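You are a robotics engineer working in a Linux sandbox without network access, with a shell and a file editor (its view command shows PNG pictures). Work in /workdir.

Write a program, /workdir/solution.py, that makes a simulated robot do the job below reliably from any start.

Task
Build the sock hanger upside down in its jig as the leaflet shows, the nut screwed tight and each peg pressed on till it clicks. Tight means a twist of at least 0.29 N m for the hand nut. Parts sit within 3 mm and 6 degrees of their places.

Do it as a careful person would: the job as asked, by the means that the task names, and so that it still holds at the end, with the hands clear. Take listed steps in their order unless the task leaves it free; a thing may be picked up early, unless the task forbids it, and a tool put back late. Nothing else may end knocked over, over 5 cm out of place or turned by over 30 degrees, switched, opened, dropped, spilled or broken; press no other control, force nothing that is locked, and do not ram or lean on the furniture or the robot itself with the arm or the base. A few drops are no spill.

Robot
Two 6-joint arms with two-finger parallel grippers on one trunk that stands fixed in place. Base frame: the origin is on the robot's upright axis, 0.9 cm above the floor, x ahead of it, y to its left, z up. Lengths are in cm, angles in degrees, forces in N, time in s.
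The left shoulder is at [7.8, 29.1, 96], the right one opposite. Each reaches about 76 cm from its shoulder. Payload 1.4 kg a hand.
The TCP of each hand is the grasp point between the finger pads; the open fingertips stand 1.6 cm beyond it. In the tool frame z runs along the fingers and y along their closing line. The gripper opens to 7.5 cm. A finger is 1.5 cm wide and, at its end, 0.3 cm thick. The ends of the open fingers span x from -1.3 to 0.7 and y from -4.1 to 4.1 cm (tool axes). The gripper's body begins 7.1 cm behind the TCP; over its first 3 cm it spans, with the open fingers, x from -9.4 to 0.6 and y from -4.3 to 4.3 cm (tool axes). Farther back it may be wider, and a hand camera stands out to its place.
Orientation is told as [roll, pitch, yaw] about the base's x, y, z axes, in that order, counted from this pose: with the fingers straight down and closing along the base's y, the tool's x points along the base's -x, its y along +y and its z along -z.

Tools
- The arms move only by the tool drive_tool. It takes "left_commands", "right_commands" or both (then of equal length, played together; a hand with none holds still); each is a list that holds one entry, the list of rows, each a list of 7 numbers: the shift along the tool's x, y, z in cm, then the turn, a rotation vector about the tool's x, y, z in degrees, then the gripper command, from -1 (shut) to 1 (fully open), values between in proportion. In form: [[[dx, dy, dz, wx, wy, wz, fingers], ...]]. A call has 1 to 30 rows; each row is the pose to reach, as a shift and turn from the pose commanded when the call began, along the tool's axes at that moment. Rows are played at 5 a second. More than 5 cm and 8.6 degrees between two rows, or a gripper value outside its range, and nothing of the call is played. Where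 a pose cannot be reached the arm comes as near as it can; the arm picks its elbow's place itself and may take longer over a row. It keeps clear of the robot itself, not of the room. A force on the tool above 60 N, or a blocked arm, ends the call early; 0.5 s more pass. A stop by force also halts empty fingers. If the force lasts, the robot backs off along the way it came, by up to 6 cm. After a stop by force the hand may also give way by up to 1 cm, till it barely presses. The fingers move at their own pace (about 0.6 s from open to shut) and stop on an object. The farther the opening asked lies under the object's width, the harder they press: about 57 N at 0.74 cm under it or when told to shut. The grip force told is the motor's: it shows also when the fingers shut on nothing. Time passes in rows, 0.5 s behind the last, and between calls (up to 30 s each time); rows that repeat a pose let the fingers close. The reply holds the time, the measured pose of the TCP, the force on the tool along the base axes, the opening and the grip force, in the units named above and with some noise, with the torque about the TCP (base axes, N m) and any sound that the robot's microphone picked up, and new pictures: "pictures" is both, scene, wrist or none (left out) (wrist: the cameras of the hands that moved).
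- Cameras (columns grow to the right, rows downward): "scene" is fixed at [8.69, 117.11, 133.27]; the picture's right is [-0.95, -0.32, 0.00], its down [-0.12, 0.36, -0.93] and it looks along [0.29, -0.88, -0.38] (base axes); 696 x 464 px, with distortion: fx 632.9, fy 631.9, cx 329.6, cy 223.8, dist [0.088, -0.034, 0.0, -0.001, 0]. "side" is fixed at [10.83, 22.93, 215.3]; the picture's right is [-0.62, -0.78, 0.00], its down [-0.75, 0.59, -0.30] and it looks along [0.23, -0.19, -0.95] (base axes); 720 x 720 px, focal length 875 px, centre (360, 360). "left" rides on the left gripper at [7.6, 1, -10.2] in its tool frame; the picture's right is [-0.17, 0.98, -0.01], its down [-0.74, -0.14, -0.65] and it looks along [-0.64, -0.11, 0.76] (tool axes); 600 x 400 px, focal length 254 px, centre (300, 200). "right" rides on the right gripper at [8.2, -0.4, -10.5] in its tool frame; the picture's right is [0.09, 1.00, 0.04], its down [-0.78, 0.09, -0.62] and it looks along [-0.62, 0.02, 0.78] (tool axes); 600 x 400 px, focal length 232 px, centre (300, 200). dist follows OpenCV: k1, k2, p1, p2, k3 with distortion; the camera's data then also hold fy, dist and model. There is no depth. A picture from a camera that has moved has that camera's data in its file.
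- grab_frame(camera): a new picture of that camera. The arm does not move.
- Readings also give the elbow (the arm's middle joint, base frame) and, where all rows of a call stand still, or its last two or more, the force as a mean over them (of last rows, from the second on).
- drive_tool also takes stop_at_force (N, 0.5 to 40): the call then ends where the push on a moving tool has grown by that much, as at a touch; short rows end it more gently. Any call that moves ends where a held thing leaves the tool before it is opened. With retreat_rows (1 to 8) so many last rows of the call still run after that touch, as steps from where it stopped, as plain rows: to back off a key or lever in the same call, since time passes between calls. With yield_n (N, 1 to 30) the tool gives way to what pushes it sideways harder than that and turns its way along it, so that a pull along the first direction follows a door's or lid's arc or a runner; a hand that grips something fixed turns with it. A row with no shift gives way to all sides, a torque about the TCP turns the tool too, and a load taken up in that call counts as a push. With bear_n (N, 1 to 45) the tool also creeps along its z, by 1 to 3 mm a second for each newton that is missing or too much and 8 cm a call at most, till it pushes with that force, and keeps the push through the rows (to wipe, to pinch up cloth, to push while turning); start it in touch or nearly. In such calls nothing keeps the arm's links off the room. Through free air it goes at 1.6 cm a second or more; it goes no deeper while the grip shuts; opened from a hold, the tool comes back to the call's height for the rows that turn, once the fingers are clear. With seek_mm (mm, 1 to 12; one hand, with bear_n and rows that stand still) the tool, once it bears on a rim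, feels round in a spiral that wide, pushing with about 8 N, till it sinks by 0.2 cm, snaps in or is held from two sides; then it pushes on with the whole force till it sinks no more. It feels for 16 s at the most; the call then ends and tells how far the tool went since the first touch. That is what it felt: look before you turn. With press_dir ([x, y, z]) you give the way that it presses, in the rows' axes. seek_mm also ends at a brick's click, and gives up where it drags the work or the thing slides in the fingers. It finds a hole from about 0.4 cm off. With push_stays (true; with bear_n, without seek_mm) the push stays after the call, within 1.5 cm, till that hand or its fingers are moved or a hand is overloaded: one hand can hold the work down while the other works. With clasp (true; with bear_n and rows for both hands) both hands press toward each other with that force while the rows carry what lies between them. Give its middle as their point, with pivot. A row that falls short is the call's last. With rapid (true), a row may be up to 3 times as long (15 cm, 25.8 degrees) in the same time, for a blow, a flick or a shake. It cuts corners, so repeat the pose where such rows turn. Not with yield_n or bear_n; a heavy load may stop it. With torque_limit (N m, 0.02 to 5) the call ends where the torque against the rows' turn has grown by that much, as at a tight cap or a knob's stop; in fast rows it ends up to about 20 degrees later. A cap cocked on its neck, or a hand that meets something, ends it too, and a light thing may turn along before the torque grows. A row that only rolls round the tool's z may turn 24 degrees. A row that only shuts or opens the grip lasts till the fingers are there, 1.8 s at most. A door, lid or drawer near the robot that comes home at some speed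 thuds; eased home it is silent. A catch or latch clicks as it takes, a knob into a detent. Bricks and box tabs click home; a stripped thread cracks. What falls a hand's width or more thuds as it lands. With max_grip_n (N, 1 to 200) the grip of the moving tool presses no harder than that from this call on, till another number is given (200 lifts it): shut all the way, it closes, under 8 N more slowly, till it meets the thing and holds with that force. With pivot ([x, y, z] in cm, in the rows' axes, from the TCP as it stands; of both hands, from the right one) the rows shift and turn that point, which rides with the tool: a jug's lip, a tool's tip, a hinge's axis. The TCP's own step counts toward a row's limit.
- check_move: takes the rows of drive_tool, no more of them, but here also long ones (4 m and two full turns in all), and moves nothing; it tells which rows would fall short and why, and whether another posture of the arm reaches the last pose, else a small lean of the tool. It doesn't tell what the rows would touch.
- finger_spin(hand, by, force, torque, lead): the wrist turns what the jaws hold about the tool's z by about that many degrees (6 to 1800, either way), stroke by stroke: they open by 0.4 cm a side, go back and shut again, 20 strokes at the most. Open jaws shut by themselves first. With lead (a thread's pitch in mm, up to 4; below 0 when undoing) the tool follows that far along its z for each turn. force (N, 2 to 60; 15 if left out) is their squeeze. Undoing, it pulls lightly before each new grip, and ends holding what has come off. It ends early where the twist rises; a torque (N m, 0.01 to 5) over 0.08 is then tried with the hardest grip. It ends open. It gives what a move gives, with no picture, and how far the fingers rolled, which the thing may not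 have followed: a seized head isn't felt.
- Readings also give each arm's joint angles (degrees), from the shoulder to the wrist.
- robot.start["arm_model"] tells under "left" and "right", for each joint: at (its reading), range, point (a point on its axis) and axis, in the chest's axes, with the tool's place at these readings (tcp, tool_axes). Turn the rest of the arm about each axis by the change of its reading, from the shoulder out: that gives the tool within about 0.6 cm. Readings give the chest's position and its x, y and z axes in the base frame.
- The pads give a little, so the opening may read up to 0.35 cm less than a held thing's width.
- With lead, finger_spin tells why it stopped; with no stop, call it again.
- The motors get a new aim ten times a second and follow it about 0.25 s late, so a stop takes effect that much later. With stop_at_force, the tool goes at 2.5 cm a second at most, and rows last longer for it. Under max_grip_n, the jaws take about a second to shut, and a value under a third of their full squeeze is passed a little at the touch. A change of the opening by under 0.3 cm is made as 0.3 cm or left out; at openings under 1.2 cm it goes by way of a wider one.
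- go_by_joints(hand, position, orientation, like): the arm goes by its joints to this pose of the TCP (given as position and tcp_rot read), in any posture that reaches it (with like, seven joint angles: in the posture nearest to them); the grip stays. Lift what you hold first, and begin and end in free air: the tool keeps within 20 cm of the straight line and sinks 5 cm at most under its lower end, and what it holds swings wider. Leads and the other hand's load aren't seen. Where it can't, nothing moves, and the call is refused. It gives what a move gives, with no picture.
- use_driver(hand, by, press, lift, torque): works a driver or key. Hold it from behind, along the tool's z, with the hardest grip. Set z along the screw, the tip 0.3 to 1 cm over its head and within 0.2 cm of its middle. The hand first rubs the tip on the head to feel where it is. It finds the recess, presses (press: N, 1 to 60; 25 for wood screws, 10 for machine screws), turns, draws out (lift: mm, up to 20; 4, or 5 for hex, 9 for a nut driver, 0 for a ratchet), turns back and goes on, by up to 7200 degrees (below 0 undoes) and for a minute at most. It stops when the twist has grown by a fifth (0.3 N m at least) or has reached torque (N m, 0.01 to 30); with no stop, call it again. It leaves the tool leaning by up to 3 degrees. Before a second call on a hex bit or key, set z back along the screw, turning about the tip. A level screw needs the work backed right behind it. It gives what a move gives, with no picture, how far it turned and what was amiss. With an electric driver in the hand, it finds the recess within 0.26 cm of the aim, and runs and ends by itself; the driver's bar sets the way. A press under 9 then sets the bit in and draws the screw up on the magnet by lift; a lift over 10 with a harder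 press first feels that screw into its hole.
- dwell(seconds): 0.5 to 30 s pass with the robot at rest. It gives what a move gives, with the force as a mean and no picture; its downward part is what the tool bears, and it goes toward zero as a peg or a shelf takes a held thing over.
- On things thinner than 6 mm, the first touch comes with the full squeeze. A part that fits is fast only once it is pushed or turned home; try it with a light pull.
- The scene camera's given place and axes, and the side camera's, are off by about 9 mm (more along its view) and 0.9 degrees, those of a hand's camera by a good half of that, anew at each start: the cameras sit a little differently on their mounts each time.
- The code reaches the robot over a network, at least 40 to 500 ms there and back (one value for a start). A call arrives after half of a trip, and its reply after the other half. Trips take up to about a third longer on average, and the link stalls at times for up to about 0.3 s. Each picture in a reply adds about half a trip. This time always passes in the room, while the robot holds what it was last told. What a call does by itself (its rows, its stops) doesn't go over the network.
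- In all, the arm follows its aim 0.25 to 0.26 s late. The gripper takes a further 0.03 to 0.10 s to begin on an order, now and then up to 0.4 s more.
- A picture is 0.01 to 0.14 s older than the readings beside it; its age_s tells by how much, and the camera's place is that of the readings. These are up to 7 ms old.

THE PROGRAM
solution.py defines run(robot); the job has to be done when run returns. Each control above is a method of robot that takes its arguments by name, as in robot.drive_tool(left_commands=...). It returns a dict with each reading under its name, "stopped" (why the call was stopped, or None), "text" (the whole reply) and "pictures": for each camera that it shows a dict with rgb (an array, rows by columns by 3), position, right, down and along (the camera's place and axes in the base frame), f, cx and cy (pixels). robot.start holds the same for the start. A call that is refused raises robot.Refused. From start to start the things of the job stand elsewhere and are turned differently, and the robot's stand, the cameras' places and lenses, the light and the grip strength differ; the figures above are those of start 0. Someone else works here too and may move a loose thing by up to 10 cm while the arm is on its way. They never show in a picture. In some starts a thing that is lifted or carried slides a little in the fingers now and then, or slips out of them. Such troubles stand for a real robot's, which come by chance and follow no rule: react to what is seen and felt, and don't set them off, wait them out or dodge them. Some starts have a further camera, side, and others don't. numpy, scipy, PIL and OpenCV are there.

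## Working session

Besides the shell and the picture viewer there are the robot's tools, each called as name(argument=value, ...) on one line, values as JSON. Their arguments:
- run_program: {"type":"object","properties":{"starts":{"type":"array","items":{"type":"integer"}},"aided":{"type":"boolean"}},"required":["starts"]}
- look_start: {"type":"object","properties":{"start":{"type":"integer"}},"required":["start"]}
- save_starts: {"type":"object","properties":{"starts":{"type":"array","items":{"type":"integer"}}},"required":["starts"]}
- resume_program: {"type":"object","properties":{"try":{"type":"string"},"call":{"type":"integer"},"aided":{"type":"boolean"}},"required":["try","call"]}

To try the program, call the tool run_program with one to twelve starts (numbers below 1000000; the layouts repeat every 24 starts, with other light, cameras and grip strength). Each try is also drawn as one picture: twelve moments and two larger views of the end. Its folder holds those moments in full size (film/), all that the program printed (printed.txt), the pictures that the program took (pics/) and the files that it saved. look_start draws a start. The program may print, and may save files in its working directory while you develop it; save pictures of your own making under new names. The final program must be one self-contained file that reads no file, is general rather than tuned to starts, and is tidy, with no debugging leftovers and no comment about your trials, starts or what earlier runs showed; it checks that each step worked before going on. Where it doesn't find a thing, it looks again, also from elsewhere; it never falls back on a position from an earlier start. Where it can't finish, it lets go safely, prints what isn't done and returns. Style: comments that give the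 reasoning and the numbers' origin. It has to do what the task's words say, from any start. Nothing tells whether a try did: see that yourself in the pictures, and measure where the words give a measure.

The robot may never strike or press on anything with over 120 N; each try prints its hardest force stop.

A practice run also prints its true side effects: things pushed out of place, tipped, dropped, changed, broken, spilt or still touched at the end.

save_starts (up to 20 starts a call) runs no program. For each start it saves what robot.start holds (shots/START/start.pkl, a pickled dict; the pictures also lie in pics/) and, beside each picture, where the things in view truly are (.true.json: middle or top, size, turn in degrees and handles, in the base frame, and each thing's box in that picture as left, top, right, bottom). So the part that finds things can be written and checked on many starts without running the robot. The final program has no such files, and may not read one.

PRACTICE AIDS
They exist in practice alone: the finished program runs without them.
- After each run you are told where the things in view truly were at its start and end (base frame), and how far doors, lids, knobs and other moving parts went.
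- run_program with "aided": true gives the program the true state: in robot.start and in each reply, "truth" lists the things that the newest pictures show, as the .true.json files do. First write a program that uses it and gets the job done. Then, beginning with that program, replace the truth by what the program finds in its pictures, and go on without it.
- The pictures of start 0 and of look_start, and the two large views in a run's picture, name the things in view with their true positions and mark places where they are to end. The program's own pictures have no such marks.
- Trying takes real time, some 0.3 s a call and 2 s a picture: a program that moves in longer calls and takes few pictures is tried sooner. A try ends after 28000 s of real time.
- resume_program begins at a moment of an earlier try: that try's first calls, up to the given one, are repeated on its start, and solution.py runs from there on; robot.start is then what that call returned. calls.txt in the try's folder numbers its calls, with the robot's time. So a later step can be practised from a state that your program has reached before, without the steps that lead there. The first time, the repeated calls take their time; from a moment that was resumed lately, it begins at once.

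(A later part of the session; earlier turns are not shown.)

```bash
cd /workdir && cat src/65_handling.py
```

```text
# ---------------------------------------------------------------------------
# Handling: picking a part up, laying it down, and getting it onto its pin
# ---------------------------------------------------------------------------

# How far the pin, screw or stud that a part goes onto stands above the part's seat.
PIN_TOPS = {"arm": PIN_HEIGHT, "disc": SCREW_HEIGHT - ARM_HEIGHT, "nut": SCREW_HEIGHT - ARM_HEIGHT - DISC_HEIGHT,
            "peg": STUD_HEIGHT}


class Handler(Finder):
    hanger_seen = True

    @property
    def hanger(self):
        return [thing for thing in self.things if thing.mounted]

    def hole(self, part):
        """The mouth of a part's hole, in its own frame."""
        return X * ARM_HOLE * self.scale * (part.kind == "arm")

    def pick(self, leg):
        hand, part, grasp = leg.hand, leg.part, leg.grasp
        dbg("PICK", part.kind, part.material, hand.side, grasp.label, leg.skew, part.position, "cost %.1f" % leg.cost, "seat" if leg.seat else "relay")  #DBG

        approach, span, _ = grasp.askew(part.kind, *leg.skew)

        def tool(rise):
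            return nudged(bearing(part) @ approach, Z * rise)

        def expect(planned):
            moved = inverse(planned) @ tool(0)
            if part not in self.things or norm(moved[:3, 3]) > 1.2 or norm(turn_of(moved[:3, :3])) > 15:
                raise Setback(f"the {part.kind} is not where it was")

        planned = tool(0)
        self.travel(hand, hand.model.links_for(tool(3.5)), span * self.scale + SPARE, picture=True)
        picture = hand.picture()
        self.track(hand, picture, hand.fingers, 30)
        self.scan(hand, picture)
        for _ in range(3):
            expect(planned)
            hand.settle(tool(1.5), within=0.35)
            self.estimator.loosen(part, doubt((0.1, 0.1, 0.02), 1))
            self.look(hand, [part])
            if norm((hand.model.pose - tool(0))[:2, 3]) < 0.35:
                break
            if part.kind == "arm":  # its sides fit anywhere along its length, and then either way round
                self.review(hand, hand.picture(), part)
        else:
            raise Setback(f"the hand does not get over the {part.kind}")
        try:
            if leg.skew[1] or hand.model.links[2] < -42 and part.kind != "arm":
                self.scoop(hand, part, grasp, tool(0))
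            else:
                hand.move(tool(0))
                hand.settle(tool(0), within=0.12)
                self.shut(hand, part, grasp, tool(0))
        except Setback:
            self.lose(part)  # it wasn't there, or it has been pushed: it has to be found anew
            raise
        self.take(hand, part, grasp)
        hand.move(nudged(hand.model.pose, Z * 3.5), picture=True)
        self.check_hold(hand)
        dbg("  lifted gap", hand.gap, truth_of(part, self.scale))  #DBG

    def scoop(self, hand, part, grasp, tool):
        """Shut the fingers with their tips bearing lightly on the floor: for a leaning grip, or a stretched, unsteady arm."""
        hand.follow([hand.model.links_for(tool), hand.model.links_for(nudged(tool, -Z * 0.6)) + hand.push_offset(tool[:3, 3], -Z * 2)])
        dbg("    scoop err", hand.model.pose[:3, 3] - tool[:3, 3])  #DBG
        for opening in np.arange(hand.gap - 1, grasp.width, -1.2):
            hand.grip(opening)
        dbg("    scoop err", hand.model.pose[:3, 3] - tool[:3, 3])  #DBG
        self.shut(hand, part, grasp, hand.model.pose)

    def shut(self, hand, part, grasp, tool):
        """Shut the fingers on a part, if they have got to their pose, and check that it is between them."""
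        dbg("    at grasp err", hand.model.pose[:3, 3] - tool[:3, 3], truth_of(part, self.scale))  #DBG
        if norm((hand.model.pose - tool)[:3, 3]) > 0.55:
            raise Setback(f"the fingers do not get around the {part.kind}")
        hand.grip(0)
        narrower = 0.3 if part.kind == "arm" else 0.75  # an arm that has fallen on its side is 4 mm narrower
        if not max(0.2, grasp.width * self.scale - narrower) < hand.gap < grasp.width * self.scale + 0.3:
            dbg("  gap", hand.gap)  #DBG
            hand.grip(max(hand.gap, grasp.width * self.scale) + SPARE)
            raise Setback(f"the fingers have missed the {part.kind}")

    def take(self, hand, part, grasp):
        """From now on the part rides with the hand, squared up and centred between its fingers."""
        pinch, hand.source = grasp.pinch[:3, 3], bearing(part)
        frame = inverse(hand.model.pose) @ part.pose @ pose(pinch)
        frame = nudged(frame, -Y * frame[1, 3], swing(frame[:3, :3] @ (frame[1, :3] * grasp.square), Y))
        part.frame, part.holder, part.mounted, hand.held = frame @ pose(-pinch), hand.model, False, part
        self.estimator.put(part, doubt((0.15, 0.07, 0.15), (2, 4, 2)))

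    def check_hold(self, hand):
        """Find the held part in the fingers anew: it may have slid, or slipped out."""
        part, picture = hand.held, hand.picture()
        if hand.gap < 0.2:
            raise Setback(f"the {part.kind} is not in the fingers")
        if "peg" in part.kind and hand.gap < 3:  # the pads have rolled it till its sides or its jaws' backs lie flat on them
            along = part.frame[:3, 2]
            side = unit(np.cross(Y, along))
            frames = [pose(part.frame[:3, 3], np.array([x, np.cross(along, x), along]).T) for x in (side, np.cross(along, side))]
            merits = []
            for part.frame in frames:
                merits.append(self.fit(hand, picture, part).merit)
            part.frame = frames[np.argmax(merits)]
        slides = [((slide, 0.02, slide), (0.5, 2 + 10 * slide, 0.5)) for slide in (0.05, 0.3, 0.8)]
        fits = [self.fit(hand, picture, part, doubt(*slide, hand.model.pose[:3, :3])) for slide in slides]
        best = np.argmax(np.array([fit.merit + fit.cross_merit for fit in fits]) - (0, 0.1, 0.3))  # long slides are rare
        self.estimator.loosen(part, doubt(*slides[best]))
        # Glare may take half of its edges, shade its ends, and the hub may hide nearly all of it.
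        if not self.track(hand, picture, part, support=0.35 + 0.1 * (best + (part.kind != "arm"))) and fits[0].outline > 70:
            raise Setback(f"the {part.kind} sits oddly in the fingers")

    def let_go(self, hand, seat=None):
        """Take the push off, open the fingers and rise clear; the part stays where it is, or settles on its seat."""
        part = hand.held
        hand.relax()
        part.frame, part.holder, hand.held = part.pose, None, None
        self.estimator.put(part, doubt(0.2, 3))
        if seat:
            goal = seat.pose(self.scale)
            axes = goal[:3, :3] if part.kind == "arm" else turn(swing(part.pose[:3, 2], Z)) @ part.pose[:3, :3]
            # A nut that is not yet screwed on, or a peg that has not clicked, stands about 6 mm high.
            part.frame, part.mounted, seat.part = pose(goal[:3, 3] + Z * 0.6 * (not seat.fast), axes), True, part
            slack = doubt((0.05, 0.05, 0.05 if seat.fast else 0.3), (0.5, 0.5, 5 if part.kind == "peg" else 1))
            self.estimator.put(part, slack, seat.base)
        hand.grip(hand.gap + SPARE)
        hand.move(nudged(hand.model.pose, Z * 3.5), picture=True)

    def lay_down(self, hand, tool):
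        """Put the held part down with the tool at this pose, after a look that the spot is still free."""
        part = hand.held
        self.travel(hand, hand.model.links_for(nudged(tool, Z * 3.5)), picture=True)
        self.scan(hand, hand.picture())
        if self.heights(apply(tool @ part.frame, CLOUDS[part.kind] * self.scale), PARTS).any():
            raise Setback("something lies on the spot")
        tool = self.grounded(hand, tool)
        for depth in (0.5, 1.3):  # feel for the table: the soft arm presses with some newtons
            hand.move(nudged(tool, -Z * depth), pace=0.2, free=False)
            dbg("  felt", (hand.model.pose - tool)[:3, 3], hand.reply[hand.side + "_force"])  #DBG
            if (hand.model.pose - tool)[2, 3] > -0.25:
                break
        if abs((hand.model.pose - tool)[2, 3]) > 1:
            self.planner.shunned.append(self.middle(part))
            raise Setback(f"the {part.kind} does not come to rest on the table")
        self.let_go(hand)
        middle = self.middle(part)
        part.frame, slack = self.resting(part.kind, middle, heading(part.pose[:3, 2 if part.kind == "peg" else 0]), part)
        self.estimator.put(part, slack, self.jig)
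        part.trust = 0.5
        if part not in self.scan(hand, hand.picture()):  # it may cling to a pad; opening wide shakes it off
            dbg("  UNSEEN after laying", truth_of(part, self.scale))  #DBG
            clear = (gap for gap in (hand.OPEN, 6, 4.5) if self.cost_at(hand, hand.model.links, gap, self.obstacles(hand)) < CLASH)
            hand.grip(max(next(clear, 0), hand.gap), picture=True)
            self.scan(hand, hand.picture())
        dbg("  laid", part in self.things, truth_of(part, self.scale))  #DBG

    def stroke(self, part, stroke):
        """Slide a part along, with the tip bearing lightly on the floor, and find it anew; gives it, or None."""
        (_, hand, tool, shift, _), before, count = stroke, self.middle(part), len(self.loose(part.material))
        way = hand, heading(shift) // 45
        self.planner.mistrust[way] += 1  # it stays only if the stroke fails
        self.travel(hand, hand.model.links_for(nudged(tool, Z * 3.5)), 0, picture=True)
        if hand.held:
            frame = hand.held.frame
            self.check_hold(hand)
            if norm(hand.held.frame[:3, 0] - frame[:3, 0]) > 0.05:  # the stick has slid: the stroke has to be planned anew
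                self.planner.mistrust[way] -= 1
                return part
        self.scan(hand, hand.picture())
        if part not in self.things or norm(self.middle(part) - before) > 1.2:
            raise Setback(f"the {part.kind} is not where it was")
        tool = nudged(tool, self.middle(part) - before)
        hand.settle(nudged(tool, Z * 1.8), within=0.25)
        press = hand.push_offset(before, -Z * 2)
        path = [hand.model.links_for(nudged(tool, shift * share)) for share in np.linspace(0, 1, int(2 * norm(shift)))]
        hand.follow(path[:1] + [links + press for links in path], free=False)
        hand.move(nudged(tool, shift - unit(shift) * 0.4 + Z * 3.5), picture=True)
        dbg("  RAKED", shift, truth_of(part, self.scale), "yaw before %.0f" % heading(part.pose[:3, 2 * (part.kind == "peg")]), hand.model.links.round())  #DBG
        part.frame = nudged(part.frame, shift / 2)
        self.lose(part)
        others = self.loose(part.material)
        self.scan(hand, hand.picture())
        self.gather(part.material, count)
        part = next((new for new in self.loose(part.material) if new not in others), None)
        self.planner.mistrust[way] -= bool(part and norm(self.middle(part) - before) > 1)
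        return part

    def over_seat(self, leg, rise):
        """The tool's pose that holds the part upright, this high over its seat."""
        goal = leg.seat.pose(self.scale)
        if leg.part.kind != "arm":  # a round part goes on at the heading that was planned for the tool
            axes = (leg.end @ leg.part.frame)[:3, :3]
            goal = pose(goal[:3, 3], turn(swing(axes[:, 2], goal[:3, 2])) @ axes)
        return nudged(goal, Z * rise) @ inverse(leg.part.frame)

    def miss(self, part, seat):
        return apply(part.pose, self.hole(part)) - apply(seat.pose(self.scale), self.hole(part))

    def rattle(self, amount):
        """The hanger sits loosely in its jig, so it may have shifted as a whole."""
        self.estimator.loosen_together(self.hanger, self.hub.position, amount**2 * doubt((0.02, 0.02, 0.01), (0.05, 0.05, 0.3)))

    def sight(self, leg):
        """How far the held part's hole is from its seat, by one picture of both."""
        hand, part, base = leg.hand, leg.part, leg.seat.base
        self.estimator.loosen(part, doubt((0.03, 0.02, 0.03), (0.3, 0.7, 0.3)))
        self.estimator.loosen(base, doubt((0.01, 0.01, 0.005), (0.03, 0.03, 0.1)))
        self.rattle(1)
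        picture = hand.picture()
        if not self.track(hand, picture, part, 1):
            self.check_hold(hand)
        self.hanger_seen = any([self.track(hand, picture, thing, 1 if thing is base else 5, 0.45 if thing is self.hub else 0.6)
                                for thing in self.hanger])
        return self.miss(part, leg.seat)

    def landings(self, leg, catch):
        """Set the held part down on its pin, again and again; the hole finds the pin from as far off as catch.

        After each landing near the pin, this gives the part's height over its seat, and the height of the pin's top.
        Resting there, the part's height is known, so one picture tells the miss in both level directions. Each
        landing that fails rules out a spot, so the aim moves on.
        """
        hand, part = leg.hand, leg.part
        top = PIN_TOPS[part.kind] * self.scale
        self.travel(hand, hand.model.links_for(self.over_seat(leg, top + 2.2)), picture=True)
        self.check_hold(hand)
        self.look(hand, [self.jig])
        self.rattle(2)
        self.sight(leg)
        spots = level_grid((0, 0), 0.6, 0.025).reshape(-1, 3)[:, :2]
        untried, aim, slide, levels, bias = np.ones(len(spots)), np.zeros(2), np.zeros(2), [], np.zeros(3)
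        for _ in range(6):
            for _ in range(3):
                hand.move(nudged(self.over_seat(leg, top + 0.6), bias), picture=True)
                miss = self.sight(leg)
                dbg("  hover", miss, truth_of(part, self.scale))  #DBG
                if norm((miss - bias)[:2]) < 0.4 and miss[2] < top + 1.2:
                    break
            for _ in range(6):
                hole = apply(part.frame, self.hole(part))
                target = apply(leg.seat.pose(self.scale), self.hole(part)) + bias + (*(aim - slide), top)
                hand.line_up(hole, target, catch / 2)
                hand.land(hole, target)
                miss = self.push(leg, 2, 2)
                dbg("  land", miss, "want", bias + (*aim, top), truth_of(part, self.scale))  #DBG
                if norm(miss[:2]) < 0.5:
                    yield miss[2], top + bias[2]
                if norm(miss[:2]) > 0.7 or not -0.4 < miss[2] - top < 0.8:
                    break
                ray = unit(target - hand.model.camera[:3, 3])
                spread = 0.2**2 * np.outer(ray, ray) + np.diag([0.05, 0.05, 0.08])**2  # a picture tells little of range
                gain = spread[2] / spread[2, 2]
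                levels.append(miss[2] - top)
                landed = (miss - gain * levels[-1])[:2]
                slide = np.clip(slide + 0.4 * (landed - aim), -0.2, 0.2)
                bias, spread = gain * max(np.median(levels[-4:]), -0.05), (spread - np.outer(gain, spread[2]))[:2, :2]
                for spot, share in ((landed, 0.8), (aim, 0.25)):
                    untried *= 1 - share * ramp(norm(spots - spot), 1.4 * catch, 0.6 * catch)
                chance = untried * np.exp(-np.sqrt((spots @ np.linalg.inv(spread) * spots).sum(1)))
                aim = spots[ndimage.gaussian_filter(chance.reshape(49, 49), 26 * catch).argmax()]
                if angle_between(part.pose[:3, 2], Z) > 3.5 or norm((self.miss(part, leg.seat) - miss)[:2]) > 0.6:
                    break
            short = top + 1 - self.miss(part, leg.seat)[2]
            if short > 0:
                hand.move(nudged(hand.model.pose, Z * short))
        raise Setback(f"the {part.kind} did not find its pin")

    def push(self, leg, force, shaking, depth=0.4, rub=0):
        """Push the held part down lightly; gives its miss after that."""
        leg.hand.sink(apply(leg.part.frame, self.hole(leg.part)), force, depth, shaking, rub)
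        return self.sight(leg)

    def thread(self, leg):
        """Get the held part's hole over its pin, which leaves about a millimetre of room: it is on once it has sunk by 2 mm."""
        for level, top in self.landings(leg, 0.065):
            miss = self.push(leg, 3, 2.5) if 0.06 < top - level < 0.3 else self.miss(leg.part, leg.seat)
            if miss[2] != level: dbg("  sink", miss, truth_of(leg.part, self.scale))  #DBG
            if max(top, level) - miss[2] > 0.22 and norm(miss[:2]) < 0.5 and (leg.part.kind == "nut" or self.lower(leg)):
                return

    def lower(self, leg):
        """Slide an arm or the disc down its pin; tells whether the pin holds it.

        An arm that rests on the hub's ribs is rubbed across till it drops between them.
        """
        miss = self.miss(leg.part, leg.seat)
        for rub in (2.5, 3.5, 4.5, 5, 6):
            if miss[2] < 0.35 or norm(miss[:2]) > 0.6:
                break
            miss = self.push(leg, 1.5, 2, min(miss[2], 0.8), rub * (leg.part.kind == "arm"))
            dbg("  lower", self.miss(leg.part, leg.seat), truth_of(leg.part, self.scale))  #DBG
        if miss[2] > 0.9 and norm(miss[:2]) < 0.6:
            raise Setback(f"the {leg.part.kind} does not go down")
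        return norm(miss[:2]) < 0.6
```

```bash
cd /workdir && cat src/68_fasten.py; cat dev/sub.py dev/build.py
```

```text
# ---------------------------------------------------------------------------
# Fastening: the nut's thread and the pegs' snaps
# ---------------------------------------------------------------------------

class Fastener(Handler):
    # In N cm: what the task asks, and what is aimed at, since the reading scatters. Once the nut is down, a step
    # of 14 degrees adds 10 to 30, and the thread bears over 140.
    ASKED, TIGHT = 29, 62
    tight_fit = True  # of the pegs, till one has snapped home under a light push

    def grips_on(self, seat, low, high, width):
        """The ways to grip a round part on its seat: a hand, a grasp, and its longest clockwise run of yaws."""
        grips, middle = [], seat.pose(self.scale)[:3, 3]
        for tilt, hand in itertools.product((0, 12, 24, 34, 42, 49, 56), self.hands):
            if grips and tilt > max(grips[0][1].tilt, 42):  # leaning farther than needed weakens the push
                break
            grasp, runs = Grasp(0, low, high, 0, tilt, width, 0), [[]]
            for yaw in range(180, -180, -7):
                tool = pose(middle, turn(Z * yaw)) @ grasp.tool
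                links = hand.model.links_for(np.array([tool, nudged(tool, Z * 4.5)]))
                if joint_room(links).min() > 4 and self.cost_at(hand, links[0], width + SPARE, self.obstacles(hand, seat.part)) < 3:
                    runs[-1].append(yaw)
                else:
                    runs.append([])
            if any(runs):
                grips.append((hand, grasp, max(runs, key=len)))
        if not grips:
            raise Setback(f"no hand reaches the {seat.part.kind}")
        return grips

    def watch(self, hand, seat):
        """See how far down a part on its seat has come; tells whether it showed."""
        self.estimator.loosen(seat.part, doubt((0.02, 0.02, 0.15), 0.2))
        self.rattle(3)
        return self.look(hand, [self.jig, self.hub, seat.base, seat.part])[-1]

    def tighten(self, seat):
        """Screw the nut down stroke by stroke. The tool has to lean to reach it, so it swings about the screw."""
        nut = seat.part
        hand, grasp, yaws = max(self.grips_on(seat, 0.4, 1.3, 2 * NUT_RADIUS), key=lambda grip: len(grip[2]) - 8 * grip[1].cost)
        opening = grasp.width * self.scale + 1.5 * SPARE
        dbg("TIGHTEN", hand.side, grasp.label, yaws[0], yaws[-1])  #DBG

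        def path(angles, rise):
            return [hand.model.links_for(pose(nut.position + Z * rise, turn(Z * yaw)) @ grasp.tool) for yaw in angles]

        self.travel(hand, path(yaws, 3.5)[0], opening, picture=True)
        # The wrist feels this share of the twist, on top of what it reads at each step while the nut runs freely.
        share, idle, strains = math.cos(grasp.tilt * RAD), np.full(len(yaws[2::2]), 15.0), []
        for _ in range(11 * 360 // (7 * len(yaws))):  # the thread is about eight turns long
            self.watch(hand, seat)
            dbg("  stroke", self.miss(nut, seat), truth_of(nut, self.scale))  #DBG
            tool = pose(nut.position, turn(Z * yaws[0])) @ grasp.tool
            hand.settle(tool, within=0.16)
            self.shut(hand, nut, grasp, tool)
            felt = hand.wring(path(yaws[2::2], -0.1), idle + share * self.TIGHT)
            hand.grip(opening)
            strains += [twist for twist in (felt - idle) / share if twist > self.ASKED]
            idle = np.fmin(idle, felt + 3)
            # Slippery pads slide round the nut before the aim is reached: a dozen steps above what is asked will do.
            if len(strains) > 12 or max(strains, default=0) > self.TIGHT:
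                hand.move(nudged(hand.model.pose, Z * 3.5), picture=True)
                self.watch(hand, seat)
                dbg("  TIGHT", self.miss(nut, seat), truth_of(nut, self.scale), np.round(strains))  #DBG
                return self.miss(nut, seat)[2] < 0.4
            hand.follow(path(yaws[2 * np.isfinite(felt).sum()::-1], 0.2), picture=True)
        return False

    def click(self, hand, peg, leans=(0,)):
        """Press a peg that stands on its stud, harder each time, till it snaps home; tells whether it did."""
        joints, start, foot = hand.model.joints, hand.model.pose, peg.position
        # Push fits take up to 38 N, and about four fifths of the commanded force get past the joints' friction.
        pushes = [(force, hand.strongest_push(foot, force, leans)) for force in np.geomspace(9, 50, 16)]
        with contextlib.suppress(Setback):
            for force, offset in pushes:
                if hand.heard_snap:
                    self.tight_fit = force > 24
                if offset is None or hand.heard_snap or hand.strayed or norm((hand.model.pose - start)[:3, 3]) > 3.5:
                    break
                hand.play([joints + offset])
                hand.strayed = force > 14 and hand.reply[hand.side + "_force"][2] < force / 2  # the robot has dropped the command
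                dbg("  press %.0f" % force, hand.reply[hand.side + "_force"], (hand.model.pose - start)[:3, 3], hand.heard_snap)  #DBG
        return hand.heard_snap

    def drag(self, leg):
        """How far the held peg has drawn its stud along, if the hanger shows tipped and turned that way."""
        peg, base = leg.part, leg.seat.base
        to_base, to_stud = carried(base.position, self.hub.position), carried(peg.position, base.position)[:3]
        play = to_base @ doubt((0.1, 0.1, 0.5), (2, 2, 4)) @ to_base.T
        guess = play @ to_stud.T @ np.linalg.solve(to_stud @ play @ to_stud.T + 0.2**2 * np.eye(3), self.miss(peg, leg.seat) - Z * 0.5)
        fit = self.fit(leg.hand, leg.hand.picture(), base, play, guess)
        dbg("  drag", to_stud @ fit.change[:6], "%.2f" % fit.support)  #DBG
        return to_stud @ fit.change[:6] * (fit.support > 0.7)

    def clings(self, leg):
        """Whether the held peg stays on its stud when it is lifted a little and drawn aside, with about 4 N.

        The hub's seat is 8 mm deep, so the hanger can't come far along; the soft arm gives way instead.
        """
        hand, peg = leg.hand, leg.part
        hand.relax()
        hand.lift(peg.position, 0.65)
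        step = np.eye(6)[0] * 1.6 / norm((peg.position - MOUNT[hand.side])[:2]) / RAD
        step = min(step, -step, key=lambda step: self.cost_at(hand, hand.model.links + step, hand.gap, self.obstacles(hand)))
        for _ in range(2):  # one that stands as high as the stud's top may be held there by friction: draw again
            hand.jog(step)
            miss = self.sight(leg) - self.drag(leg)
            dbg("  pull", miss, truth_of(peg, self.scale), "BASE", truth_of(leg.seat.base, self.scale))  #DBG
            if norm(miss[:2]) > 0.7 or not 0.8 < miss[2] < 2:
                break
        return norm(miss[:2]) < 0.7 and miss[2] < 2

    def plug(self, leg):
        """Get the held peg onto its stud and press it; tells whether it has clicked.

        The socket grips the stud at once, the harder the deeper, and short of the click it stands 3 to 7 mm high.
        A loose fit shows that it has found the stud by giving way to 8 N, a tight one only to the full push,
        or by not lifting off.
        """
        hand, peg, landed = leg.hand, leg.part, None
        hand.heard_snap = False

        def sunk(miss, low, high):
            return norm(miss[:2]) < 0.5 and low < miss[2] < high

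        def pressed(low, high):
            dbg("  sink", self.miss(peg, leg.seat), truth_of(peg, self.scale))  #DBG
            if self.click(hand, peg):
                return True
            hand.relax()
            miss = self.sight(leg)
            dbg("  pressed" if sunk(miss, low, high) else "  unpressed", miss, truth_of(peg, self.scale))  #DBG
            return sunk(miss, low, high)

        def stuck():
            if not hand.heard_snap:
                if not self.clings(leg):
                    return False
                hand.move(landed, free=False)
                self.rattle(5)
            return pressed(-0.25, top - 0.1)

        try:
            for level, top in self.landings(leg, 0.14):
                landed = hand.model.pose
                promising = level + 0.1 if self.tight_fit else max(top, level) - 0.15
                found = not hand.heard_snap and level > -0.25 and sunk(self.push(leg, 8, 2.5), -0.25, promising)
                if found and pressed(top - STUD_HEIGHT * self.scale + 0.28, max(top - 0.4, level - 0.25)) or stuck():
                    break
        except Setback:
            if landed is None or not stuck():  # or else the hanger would be carried off
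                raise
        return hand.heard_snap

    def press_home(self, seat):
        """A level tool presses with only 20 N; for more, grip the peg anew from above, with the fingertips on its socket."""
        peg = seat.part
        hand, grasp, yaws = min(self.grips_on(seat, 1.5, 4.2, 2 * PEG_RADIUS), key=lambda grip: grip[1].cost + 1 / len(grip[2]))
        yaw, opening = yaws[len(yaws) // 2], grasp.width * self.scale + 2 * SPARE
        dbg("PRESS", hand.side, grasp.label, yaws[0], yaws[-1])  #DBG

        def tool(rise):  # a loose peg may lean on its stud
            return pose(peg.position, turn(swing(Z, peg.pose[:3, 2])) @ turn(Z * yaw)) @ pose(Z * rise) @ grasp.tool

        self.travel(hand, hand.model.links_for(tool(5.5)), opening, picture=True)
        self.watch(hand, seat)
        hand.settle(tool(4.5), within=0.3)
        hand.settle(tool(0), within=0.16)
        self.shut(hand, peg, grasp, tool(0))
        aside = self.miss(peg, seat) * (1, 1, 0)
        dbg("  aside", aside, truth_of(peg, self.scale), "BASE", truth_of(seat.base, self.scale))  #DBG
        if angle_between(peg.pose[:3, 2], Z) > 4 or norm(aside) > 0.15:  # set it upright and over the stud's middle
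            peg.frame = pose(peg.position - aside, turn(swing(peg.pose[:3, 2], Z)) @ peg.pose[:3, :3])
            hand.move(tool(0), free=False)
            hand.settle(tool(0), within=0.12)
        hand.heard_snap = False
        self.click(hand, peg, range(0, 25, 3))
        hand.relax()
        hand.grip(opening)
        hand.move(nudged(hand.model.pose, Z * 5.5), picture=True)
        return self.watch(hand, seat) and norm(self.miss(peg, seat)) < 0.15 or hand.heard_snap
def sub(f,a,b):
    f=f if '/' in f else __import__('glob').glob(f'/workdir/src/{f}*')[0]
    s=open(f).read(); assert s.count(a)==1,(f,s.count(a),a); open(f,'w').write(s.replace(a,b))
def between(f,a,b,new):
    f=f if '/' in f else __import__('glob').glob(f'/workdir/src/{f}*')[0]
    s=open(f).read(); assert s.count(a)==1,(f,s.count(a),a); i=s.index(a); j=s.index(b,i+1) if b else len(s); open(f,'w').write(s[:i]+new+s[j:])
import glob,sys,re
final='final' in sys.argv
extra=[a for a in sys.argv[1:] if a.endswith('.py')]
out=[]
for f in sorted(glob.glob('/workdir/src/*.py'))+extra:
    if final and '_dbg' in f: continue
    for l in open(f):
        if final and l.rstrip().endswith('#DBG'): continue
        out.append(l)
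s=''.join(out).rstrip()+'\n'
compile(s,'solution.py','exec')
open('/workdir/solution.py','w').write(s); print(s.count('\n'),'lines')
```

```bash
cd /workdir && cat src/40_hand.py src/50_cell.py
```

```text
# ---------------------------------------------------------------------------
# A hand: its motion, its readings and the room that it takes up
# ---------------------------------------------------------------------------

class Setback(Exception):
    """A step did not work; the job looks again and tries anew."""


class Mishap(Exception):
    """Something has gone wrong that the robot can't put right."""


def tool_reading(reply, side):
    axes = Rotation.from_euler("xyz", reply[side + "_tcp_rot"], degrees=True).as_matrix()
    return pose(reply[side + "_position"], axes @ DOWN)


def finger_points():
    """Points on the +y finger, each with the room it wants: little at the tip, which the camera guides."""
    out = []
    for z in (1.58, 1.15, 0.6, 0.0, -0.6, -1.3, -2.2, -3.1, -4.0, -5.3, -6.3):
        far = np.interp(z, (-5.3, -4.0, -1.06, 1.58), (-9.4, -5.6, -2.93, -0.7))
        inner, outer = (np.interp(z, (-5.0, -1.06, 1.58), ys) for ys in ((0.33, 0.07, 0.0), (2.4, 0.75, 0.28)))
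        room = np.interp(z, (-5.3, 0.0, 1.58), (0.7, 0.3, 0.22))
        out += [(x, y, z, room) for x in np.linspace(far, 0.55, 3 if z > 1 else 5 if z > -1 else 8) for y in (inner, outer)]
    return np.array(out)


def body_points(camera):
    """The same for the gripper's body, its motor and plug, and the camera on its rod; round parts count as balls."""
    palm = [(x, y, z, 0.8) for x in np.linspace(-9.4, 0.6, 8) for y in np.linspace(-4.3, 4.3, 7) for z in (-7.1, -9.3)]
    motor = [(x, y, z, 1.0) for z in range(-20, -9, 2) for x, y, _ in circle(3.0, 0, -4.4, sides=10)]
    plug = [(-9.4, y, z, 0.8) for y in (-1.5, 0, 1.5) for z in (-10.7, -12)]
    middle = camera[:3, 3] - camera[:3, 2]
    cube = [(*(middle + camera[:3, :3] @ corner), 1.2) for corner in itertools.product((-1.2, 0, 1.2), repeat=3)]
    rod = [(x, middle[1], middle[2], 1.8) for x in np.linspace(0, middle[0], 6)]
    return np.array(palm + motor + plug + cube + rod)


class Hand:
    OPEN = 7.5
    # Measured on the robot: a joint trails its command by about this much before friction lets it
    # move, downward and upward, and this is its stiffness in N cm per degree.
    LEAD = np.array([[-0.4, -1.8, -1.2, -1.4, -1.0, -0.95], [0.35, 1.35, 0.95, 1.2, 1.05, 0.9]])
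    STIFFNESS = np.array([80, 80, 80, 10, 10, 10]) * 100 * RAD
    PULSE_GAIN = np.array([0.25, 0.5, 0.5, 0.38, 0.28, 0.38])  # the share of a one-row pulse, beyond the lead, that it follows
    PULSE_SCATTER = np.array([0.09, 0.25, 0.25, 0.14, 0.08, 0.1])
    FINGER_POINTS = finger_points()
    SWIVEL_MOTOR = np.vstack([circle(3.1, out, sides=12) for out in np.linspace(3, 8.5, 5)])  # along the fifth joint's axis

    def __init__(self, robot, side, estimator):
        self.robot, self.side, self.estimator = robot, side, estimator
        view = robot.start["pictures"][side]
        u, _, v = np.linalg.svd(np.transpose([view["right"], view["down"], view["along"]]))
        self.model = estimator.add_arm(side, inverse(tool_reading(robot.start, side)) @ pose(view["position"], u @ v))
        self.gains = white_balance(view["rgb"])
        self.fingers = Thing("fingers", fingers_at(self.OPEN), "dark", pose(), self.model, False)
        self.palm = Thing("palm", PALM, "dark", pose(), self.model, False)
        self.body = body_points(self.model.bracket)
        self.park = np.array([60 if side == "left" else -60, -12, 14, 80, 0, 0.0])  # folded, out to its side
        self.berth = Thing("berth", PALM, "dark", chain(side, self.park)[0], scales=False)
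        self.friction, self.opening = self.LEAD.copy(), self.OPEN
        self.held = self.source = None  # the part in its fingers, and where that lay
        self.strayed = self.heard_snap = False
        self.threshold = 1.2 * self.LEAD  # the pulse that just moves a joint
        self.read(robot.start)
        self.aim = self.model.joints.copy()

    @property
    def parked(self):
        return np.abs(self.model.links - self.park).max() < 8

    @property
    def load(self):
        return self.held and (self.held, self.held.frame)

    @property
    def lead(self):
        return self.lead_at(self.model.joints)

    def lead_at(self, joints):
        """The shoulder's friction grows with its load, that is, with how far out the wrist stands."""
        reach = max(norm((chain(self.side, joints)[1][4] - MOUNT[self.side])[:2]), 22)
        return self.friction + np.outer((-0.042, 0.027), np.eye(6)[1]) * (reach - 40)

    def learn(self, moved, share):
        """Correct the leads by how far the joints trail that have just moved up (1) or down (-1), unless one is held back."""
        excess = (self.aim - self.model.joints - self.lead) * (moved == [[-1], [1]])
        if (excess * moved).max() < 1.0:
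            self.friction = np.clip(self.friction + share * np.clip(excess, -0.7, 0.7), self.LEAD - 0.6, self.LEAD + 0.6)

    def read(self, reply):
        self.reply, self.gap = reply, reply[self.side + "_finger_gap"]
        self.heard_snap |= "snap" in reply["text"]
        self.estimator.arm_moved(self.model, solve_joints(self.side, tool_reading(reply, self.side)))
        self.fingers.shape = fingers_at(self.gap)
        log_call(self, reply)  #DBG

    def points(self, links, gap):
        """The tool's pose at these joint angles, points on the hand and forearm, and the room each wants."""
        tool, pivots, axes = chain(self.side, links)
        finger = self.FINGER_POINTS + (0, gap / 2, 0, 0)
        local = np.vstack([finger, finger * (1, -1, 1, 1), self.body])
        forearm = (np.linspace(pivots[2], pivots[3], 5)[:, None] + 4 * np.vstack([np.eye(3), -np.eye(3)])).reshape(-1, 3)
        skin = np.vstack([forearm, pivots[4] + self.SWIVEL_MOTOR @ (axes[3], np.cross(axes[4], axes[3]), axes[4])])
        points = apply(self.model.mount, np.vstack([apply(tool, local[:, :3]), skin]))
        return self.model.mount @ tool, points, np.append(local[:, 3], np.full(len(skin), 1.5))

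    def play(self, aims, opening=None, picture=False, pace=1.0, **options):
        """Command a series of motor angles, in rows short enough for the robot."""
        self.opening = self.opening if opening is None else min(opening, self.OPEN)
        steps = []
        for last, aim in zip([self.aim, *aims], aims):
            for count in itertools.count(1):
                between = np.linspace(last, aim, count + 1)
                tools = [chain(self.side, joints)[0] for joints in between]
                moves = [inverse(a) @ b for a, b in zip(tools, tools[1:])]
                if all(norm(m[:3, 3]) < 4.7 * pace and np.trace(m) > 2 + 2 * math.cos(7.8 * pace * RAD) for m in moves):
                    break
            steps += zip(between[1:], tools[1:])
        while steps:
            start, rows = inverse(chain(self.side, self.aim)[0]), []
            while steps and len(rows) < 30 and (not rows or norm(rows[-1][3:6]) < 100):
                self.aim, tool = steps.pop(0)
                move = start @ tool
                rows.append([float(value) for value in (*move[:3, 3], *turn_of(move[:3, :3]), 2 * self.opening / self.OPEN - 1)])
            if picture and not steps:
                options["pictures"] = "wrist"
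            self.read(self.robot.drive_tool(**{self.side + "_commands": [rows]}, **options))
            if self.reply["stopped"] or "out of reach" in self.reply["text"]:
                self.aim, self.strayed = self.model.joints.copy(), True
                raise Setback(f"the {self.side} arm stopped: {self.reply['stopped'] or 'out of reach'}")

    def resync(self):
        """After a stop the commanded pose is unknown; an absolute move to where the hand is makes it known."""
        if self.strayed:
            self.aim, self.strayed = self.model.joints.copy(), False
            with contextlib.suppress(self.robot.Refused):
                self.read(self.robot.go_by_joints(hand=self.side, position=self.reply[self.side + "_position"],
                                                  orientation=self.reply[self.side + "_tcp_rot"]))

    def follow(self, path, share=1.0, free=True, **options):
        """Take the joints along a path of true angles, leading each by what its friction holds back."""
        before = last = self.model.joints
        lead, aims = self.aim - before, []
        for links in path:
            joints = self.model.joints_for(links)
            step = joints - last
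            # A joint that is to rest gets half its lead, so that the motors' noise doesn't shift it.
            lead, former = np.where(np.abs(step) > 0.05, share * np.where(step < 0, *self.lead_at(joints)), lead / 2), lead
            if not aims or np.abs(lead - former).max() > 1.5:
                aims.append(last + 0.8 * lead)
            aims.append(joints + lead)
            last = joints
        aims = list(np.clip(aims, JOINT_MIN, JOINT_MAX))
        final = np.abs(aims[-1] - aims[-2]).max()
        if final > 3:  # slow down at the end, or the arm would coast past
            aims.insert(-1, aims[-1] + (aims[-2] - aims[-1]) / final)
        self.play(aims, **options)
        went = self.model.joints - before
        log_lead(self, went, step)  #DBG
        if free:  # or else what the hand touches has held the joints back too
            self.learn(np.sign(step) * (np.minimum(went * np.sign(step), np.abs(step)) > 0.25), 0.15)

    def move(self, tool, **options):
        """Move the tool straight to a pose."""
        start = self.model.pose
        shift, spin = tool[:3, 3] - start[:3, 3], turn_of(tool[:3, :3] @ start[:3, :3].T)
        count = int(max(norm(shift) / 2.5, norm(spin) / 7)) + 1
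        self.follow([self.model.links_for(nudged(start, shift * k / count, spin * k / count))
                     for k in range(1, count + 1)], **options)

    def settle(self, tool, within, tries=4):
        """Correct by the readings till the fingertips are where the pose puts them; height counts half."""
        weights = np.diag([1, 1, 0.5])
        for _ in range(tries):
            at = apply(self.model.pose, Z)
            miss = weights @ (apply(tool, Z) - at)
            if norm(miss) < within:
                break
            if norm(miss) > 0.7:
                self.move(tool, share=0.9)
            else:
                self.pulse(self.small_step(weights @ jacobian(self.side, self.model.links, at)[:3], miss))

    def small_step(self, effects, miss):
        """A step of the joints that makes up for a miss. Each joint that moves adds scatter, so few are used."""
        options = []
        for used in map(list, itertools.chain(*(itertools.combinations(range(6), n + 1) for n in range(len(miss))))):
            wanted = np.zeros(6)
            wanted[used] = np.linalg.lstsq(np.vstack([effects[:, used], 0.02 * np.eye(len(used))]), np.pad(miss, (0, len(used))), rcond=None)[0]
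            scatter = (self.PULSE_SCATTER * ramp(np.abs(wanted), 0.02, 0.06) + 0.3 * np.abs(wanted)) * norm(effects.T)
            options.append((norm(np.hstack([scatter, 2 * (miss - effects @ wanted), 0.05 * wanted])), wanted))
        wanted = min(options, key=lambda option: option[0])[1]
        return wanted / max(1, norm(wanted))

    def pulse(self, wanted):
        """Make small steps by a short pulse, which the joints follow only in part: that is finer than a steady command."""
        before, way = self.model.joints, ((wanted > 0).astype(int), np.arange(6))
        share = ramp(np.abs(wanted), 0.02, 0.06)
        self.play([before + share * self.threshold[way] + wanted / self.PULSE_GAIN, before + wanted + self.lead.mean(0)])
        short = wanted - (self.model.joints - before)
        self.threshold[way] += share * np.clip(0.4 * short / self.PULSE_GAIN, -0.3, 0.3)
        self.threshold = self.LEAD * np.clip(self.threshold / self.LEAD, 0.6, 2.4)
        dbg('     pulse want', wanted, 'got', self.model.joints - before)  #DBG

    def jog(self, step):
        """Turn one joint a little; friction holds the others just where they are."""
        self.play([self.model.joints + step + np.select([step < 0, step > 0], self.lead, self.lead.mean(0))])

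    def lift(self, at, rise):
        """Raise a point a little, by the shoulder alone."""
        self.jog(np.eye(6)[1] * rise / jacobian(self.side, self.model.links, at)[2, 1])
        self.learn(-np.eye(6)[1], 0.5)

    def line_up(self, point, target, within):
        """Bring a point of the tool to where the shoulder alone will let it down on the target."""
        for count in range(10):
            at = apply(self.model.pose, point)
            rates = jacobian(self.side, self.model.links, at)[:3]
            landing = np.eye(3)[:2] - np.outer(rates[:2, 1] / rates[2, 1], Z)
            miss = landing @ (target - at)
            dbg('     line', -miss, 'air %.2f' % (at - target)[2])  #DBG
            wanted = self.small_step(landing @ rates, miss)
            air = (at - target)[2] + min(rates[2] @ wanted, 0)
            if air < 0.1:
                self.lift(at, 0.3 - air)
            elif norm(miss) > within + 0.003 * count:
                self.pulse(wanted)
            else:
                break

    def shaken(self, aim, strength):
        """Rows that shake the wrist about a command: that frees its friction, so a part can centre itself."""
        return [aim + strength * self.LEAD[1] * (0, 0, 0, pitch, swivel, pitch) for pitch, swivel in
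                ((1, 0), (-1, 1), (1, -1), (-1, 1), (0, -1), (0, 0))]

    def land(self, point, target):
        """Let a point of the tool down by the shoulder, till it bears on the target or has dropped past it."""
        at = apply(self.model.pose, point)
        middle = self.model.joints + self.lead.mean(0)
        down = np.eye(6)[1] * (self.lead[1, 1] + ((target - at)[2] - 0.7) / jacobian(self.side, self.model.links, at)[2, 1])
        # The wrist leans against the landing, but by less than would move it in the air.
        brace = np.clip(self.push_offset(at, -Z * 2), 0.6 * self.lead[0], 0.6 * self.lead[1]) * (0, 0, 0, 1, 1, 1)
        self.play([middle + 0.5 * down, middle + down, middle + down + brace])
        for _ in range(3):  # where friction has held the shoulder back, go on for as long as the point sinks
            height = apply(self.model.pose, point)[2]
            if height > target[2] + 0.12:
                self.play([self.aim + 0.45 * np.eye(6)[1]])
            if apply(self.model.pose, point)[2] > height - 0.05 and height < target[2] + 0.6:
                break

    def sink(self, point, force, depth, strength, rub=0):
        """Push a point of the tool straight down with a light force, shaking the wrist.

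        With rub, it first rubs along the closing line with that force, and twists by as many degrees, while the push grows.
        """
        joints, tool, at = self.model.joints, self.model.pose, apply(self.model.pose, point)
        step = self.model.links_for(nudged(tool, -Z * depth)) - self.model.links
        lead = np.where(step < 0, *self.lead) * ramp(np.abs(step), 0, 0.2) * (0, 1, 1, 0.5, 0, 0)
        down, across = step + lead + self.push_offset(at, -Z * force), self.push_offset(at, tool[:3, 1] * rub)
        twist = self.model.links_for(pose(at, turn(Z * rub)) @ pose(-at) @ tool) - self.model.links
        rubbing = [joints + down * (0.35 + 0.04 * row) + across * math.sin(1.3 * row) + twist * math.sin(0.8 * row) for row in range(16 * (rub > 0))]
        self.play(rubbing + [joints + down] + self.shaken(joints + down, strength), picture=True)

    def push_offset(self, point, force):
        """How far beyond their angles the joints must be commanded to press with a force at a point."""
        return jacobian(self.side, self.model.links, point)[:3].T @ force / RAD / self.STIFFNESS

    def strongest_push(self, point, force, leans):
        """The offsets that press down with a force, or None if the robot would count the arm as blocked.

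        It does once a joint trails by 30 degrees or the tool by 40. A push that leans outward bends the soft wrist less.
        """
        outward, axes = unit((point - MOUNT[self.side]) * (1, 1, 0)), chain(self.side, self.model.links)[2]
        offsets = (self.push_offset(point, force * (outward * math.tan(lean * RAD) - Z)) for lean in leans)
        return next((offset for offset in offsets if np.abs(offset).max() < 29 and norm(offset @ axes) < 40), None)

    def wring(self, path, limits):
        """Turn clockwise step by step, till the twist (N cm) passes that step's limit or the grip slips; gives the twists.

        Only the wrist's last joint is asked: the others' friction is far greater than the twist.
        """
        twists = np.full(len(path), np.nan)
        with contextlib.suppress(Setback):
            for step, links in enumerate(path):
                self.follow([links], free=not np.any(twists > 15))
                twists[step] = (self.STIFFNESS * (self.aim - self.model.joints - self.LEAD[1]))[5]
                dbg("     twist %.0f" % twists[step])  #DBG
                if twists[step] > limits[step]:
                    break
        self.relax()
        return twists

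    def relax(self):
        """Command the joints to where they are, so that they push no more."""
        self.resync()
        with contextlib.suppress(Setback):
            self.play([self.model.joints + self.lead.mean(0)])
        self.resync()

    def rest(self):
        """A stop of the other arm sets this one's command to its readings too; so make it that already."""
        self.resync()
        if np.abs(self.aim - self.model.joints).max() > 0.3:
            self.play([self.model.joints])

    def grip(self, opening, picture=False):
        self.play([self.aim] * 2, opening, picture)

    def picture(self):
        data = self.reply["pictures"].get(self.side) or self.robot.grab_frame(camera=self.side)["pictures"][self.side]
        picture = Picture(data, self.gains, self.model)
        picture.hidden = picture.mask([self.fingers, self.palm], 1.0, 3)
        return picture


# ---------------------------------------------------------------------------
# The workplace: what stands where, keeping that up to date, and moving in it
# ---------------------------------------------------------------------------

CLASH = 100.0  # costs from here on mean too little room


def crowding(room):
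    """The cost of passing a thing with this share of the wanted room."""
    return CLASH * (1.4 - room) if room < 0.4 else max(0.0, 1 / room**2 - 0.25)


class Workplace:
    def __init__(self, robot):
        self.estimator = Estimator()
        self.things = self.estimator.things
        self.hands = [Hand(robot, side, self.estimator) for side in ("left", "right")]
        self.shelf = Thing("shelf", SHELF, "dark", pose(), scales=False)
        self.jig = self.hub = None

    @property
    def scale(self):
        return self.estimator.scale

    @property
    def table(self):
        return self.jig.position[2]

    def middle(self, thing):
        return apply(thing.pose, thing.shape.middle * self.scale)

    def cloud(self, part):
        return apply(part.pose, CLOUDS[part.kind] * self.scale)

    def grounded(self, hand, tools):
        """Poses of a tool, raised or lowered till its load, or else a finger, touches the table."""
        points = np.vstack([apply(hand.held.frame, CLOUDS[hand.held.kind] * self.scale), *hand.fingers.shape.corners])
        tools = tools.copy()
        tools[..., 2, 3] = self.table - (tools[..., 2, :3] @ points.T).min(-1)
        return tools

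    def other(self, hand):
        return self.hands[hand is self.hands[0]]

    def screens(self):
        """All that can hide a thing from a camera."""
        return self.things + [self.shelf] + [piece for hand in self.hands for piece in (hand.fingers, hand.palm)]

    def fit(self, hand, picture, thing, slack=np.zeros((6, 6)), guess=()):
        fit = self.estimator.fit(hand.model, picture, thing, self.screens(), slack, guess)
        log_fit(hand, picture, fit)  #DBG
        return fit

    def track(self, hand, picture, thing, scatter=3, support=0.6):
        """Fit a known thing and believe the fit if it is sound; tells whether it was."""
        fit = self.fit(hand, picture, thing)
        sound = fit.support > support and fit.outline > (50 if fit.shown > 0.2 else 140) and fit.surprise < 6
        if sound:
            self.estimator.believe(hand.model, fit, scatter)
        return sound

    def look(self, hand, things):
        picture = hand.picture()
        return [self.track(hand, picture, thing) for thing in things]

    def calibrate(self, hand):
        """Find a camera's place on its bracket from the fingers, seen wide open and nearly shut."""
        picture = hand.picture()
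        fits = [self.fit(hand, picture, hand.fingers, guess=picture.pose[:3, 2] * depth) for depth in np.arange(-1.5, 1.6, 0.5)]
        best = max(fits, key=lambda fit: fit.support)
        if best.support > 0.6:  # weak evidence first: it only brings the guess near enough for the filter to be linear
            self.estimator.believe(hand.model, best, 30)
        self.track(hand, picture, hand.fingers)
        hand.grip(2.0, picture=True)
        self.look(hand, [hand.fingers])

    def cost_at(self, hand, links, gap, obstacles, load=None, margin=0.0):
        """How tight a posture is among the obstacles; load is a part and its pose in the tool."""
        tool, points, room = hand.points(links, gap)
        if load is not None:
            cloud = apply(tool @ load[1], CLOUDS[load[0].kind] * self.scale)
            points, room = np.vstack([points, cloud]), np.append(room, np.full(len(cloud), 0.4))
        cost = crowding(((points[:, 2] - self.table - margin) / room).min())
        # The robot keeps its fingers 1.1 cm from its shelf, but goes by its motors, which may be a centimetre or two off.
        told = apply(chain(hand.side, hand.model.joints_for(links))[0] @ inverse(tool), points[:2 * len(hand.FINGER_POINTS)])
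        cost += crowding(SHELF.distances(told, 3.2).min() - 1.2)
        for thing in obstacles:
            size = self.scale if thing.scales else 1.0
            extra = margin + {"leaflet": 1.5, "shelf": 1.3, "berth": 10.0}.get(thing.kind, 0.0)  # these are known less well
            local = apply(inverse(thing.pose), points) / size
            near = norm(local - thing.shape.middle) < thing.shape.radius + 2 * room + extra
            if near.any():
                gaps = thing.shape.distances(local[near], 4 + extra) * size - extra
                loose = thing.kind in PARTS and not thing.mounted
                # A loose part may be brushed, though not trodden on.
                cost += min(crowding((gaps / room[near]).min()), 7 - 40 * min(gaps.min(), 0) if loose else math.inf)
        return cost

    def obstacles(self, hand, but=None):
        return [thing for thing in self.things if thing.holder is None and thing is not but] + [
            self.shelf, self.other(hand).berth]

    def route(self, hand, goal, gap):
        """A path of joint angles from where the hand is to the goal, as low as is clear of everything; and how tight it is."""
        obstacles, start = self.obstacles(hand), hand.model.links
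        inside = np.array([JOINT_MIN + 5, JOINT_MAX - 5]) + start - hand.model.joints

        def cost(links, margin=0.0):
            return self.cost_at(hand, links, gap, obstacles, hand.load, margin)

        def climb(links, height, drift):
            """Joint angles along a straight line up to a height above the table."""
            tool = chain(hand.side, links)[0]
            shift = turn(Z * links[0]) @ (*drift, max(0, self.table + height - tool[2, 3]))
            shares = np.linspace(0, 1, math.ceil(norm(shift) / 3.5) + 1)[1:]
            return [links] + [np.clip(solve_joints(hand.side, nudged(tool, shift * share)), *inside) for share in shares]

        ends = max(cost(start), cost(goal))
        least, path = 1.3 * CLASH, None
        for drift, height in itertools.product(((0, 0), (-5, 0), (5, 0), (0, 5), (0, -5)), (0, 9, 13, 16, 19, 23, 27)):
            up, down = climb(start, height, drift), climb(goal, height, drift)[::-1]
            count = int((np.abs(down[0] - up[-1]) / (2, 2, 3, 4, 5, 8)).max()) + 2
            # At speed the hand strays from its path by up to 2 cm. Out of a tight place it has to get; into one, it needn't.
            checks = itertools.chain((cost(links, 2.0 if count > 4 else 0.7) for links in np.linspace(up[-1], down[0], count)),
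                                     (weight * (cost(links) - ends) for weight, way in ((1, up), (2, down[::-1]))
                                      for a, b in zip(way, way[1:]) for links in np.linspace(a, b, 4)[1:]))
            worst = 0.0
            for value in checks:
                worst = max(worst, value)
                if worst >= least:
                    break
            else:
                least, path = worst, up[1:] + down
                if worst < 0.01:
                    break
        if path is None:
            raise Setback(f"no clear way for the {hand.side} arm")
        return path or [goal], least

    def travel(self, hand, goal, opening=None, picture=False):
        """Take a hand to these joint angles, after the other one has made room."""
        other = self.other(hand)
        if goal is not hand.park and not other.parked:
            self.travel(other, other.park)
        if goal is not hand.park:
            other.rest()
        hand.resync()
        path, tightness = self.route(hand, goal, hand.gap if opening is None else max(opening, hand.gap))
        hand.follow(path, opening=opening, picture=picture, pace=0.4 if tightness > 1 else 1.0)
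        if norm((chain(hand.side, hand.model.links)[0] - chain(hand.side, goal)[0])[:3, 3]) > 1.5: dbg("  ARRIVED off by", (chain(hand.side, hand.model.links)[0] - chain(hand.side, goal)[0])[:3, 3], "tight %.1f" % tightness)  #DBG
        if np.abs(hand.aim - hand.model.joints).max() > 5.5:  # friction alone holds a joint back by up to 3.5 degrees
            raise Setback(f"the {hand.side} arm was held up")
```

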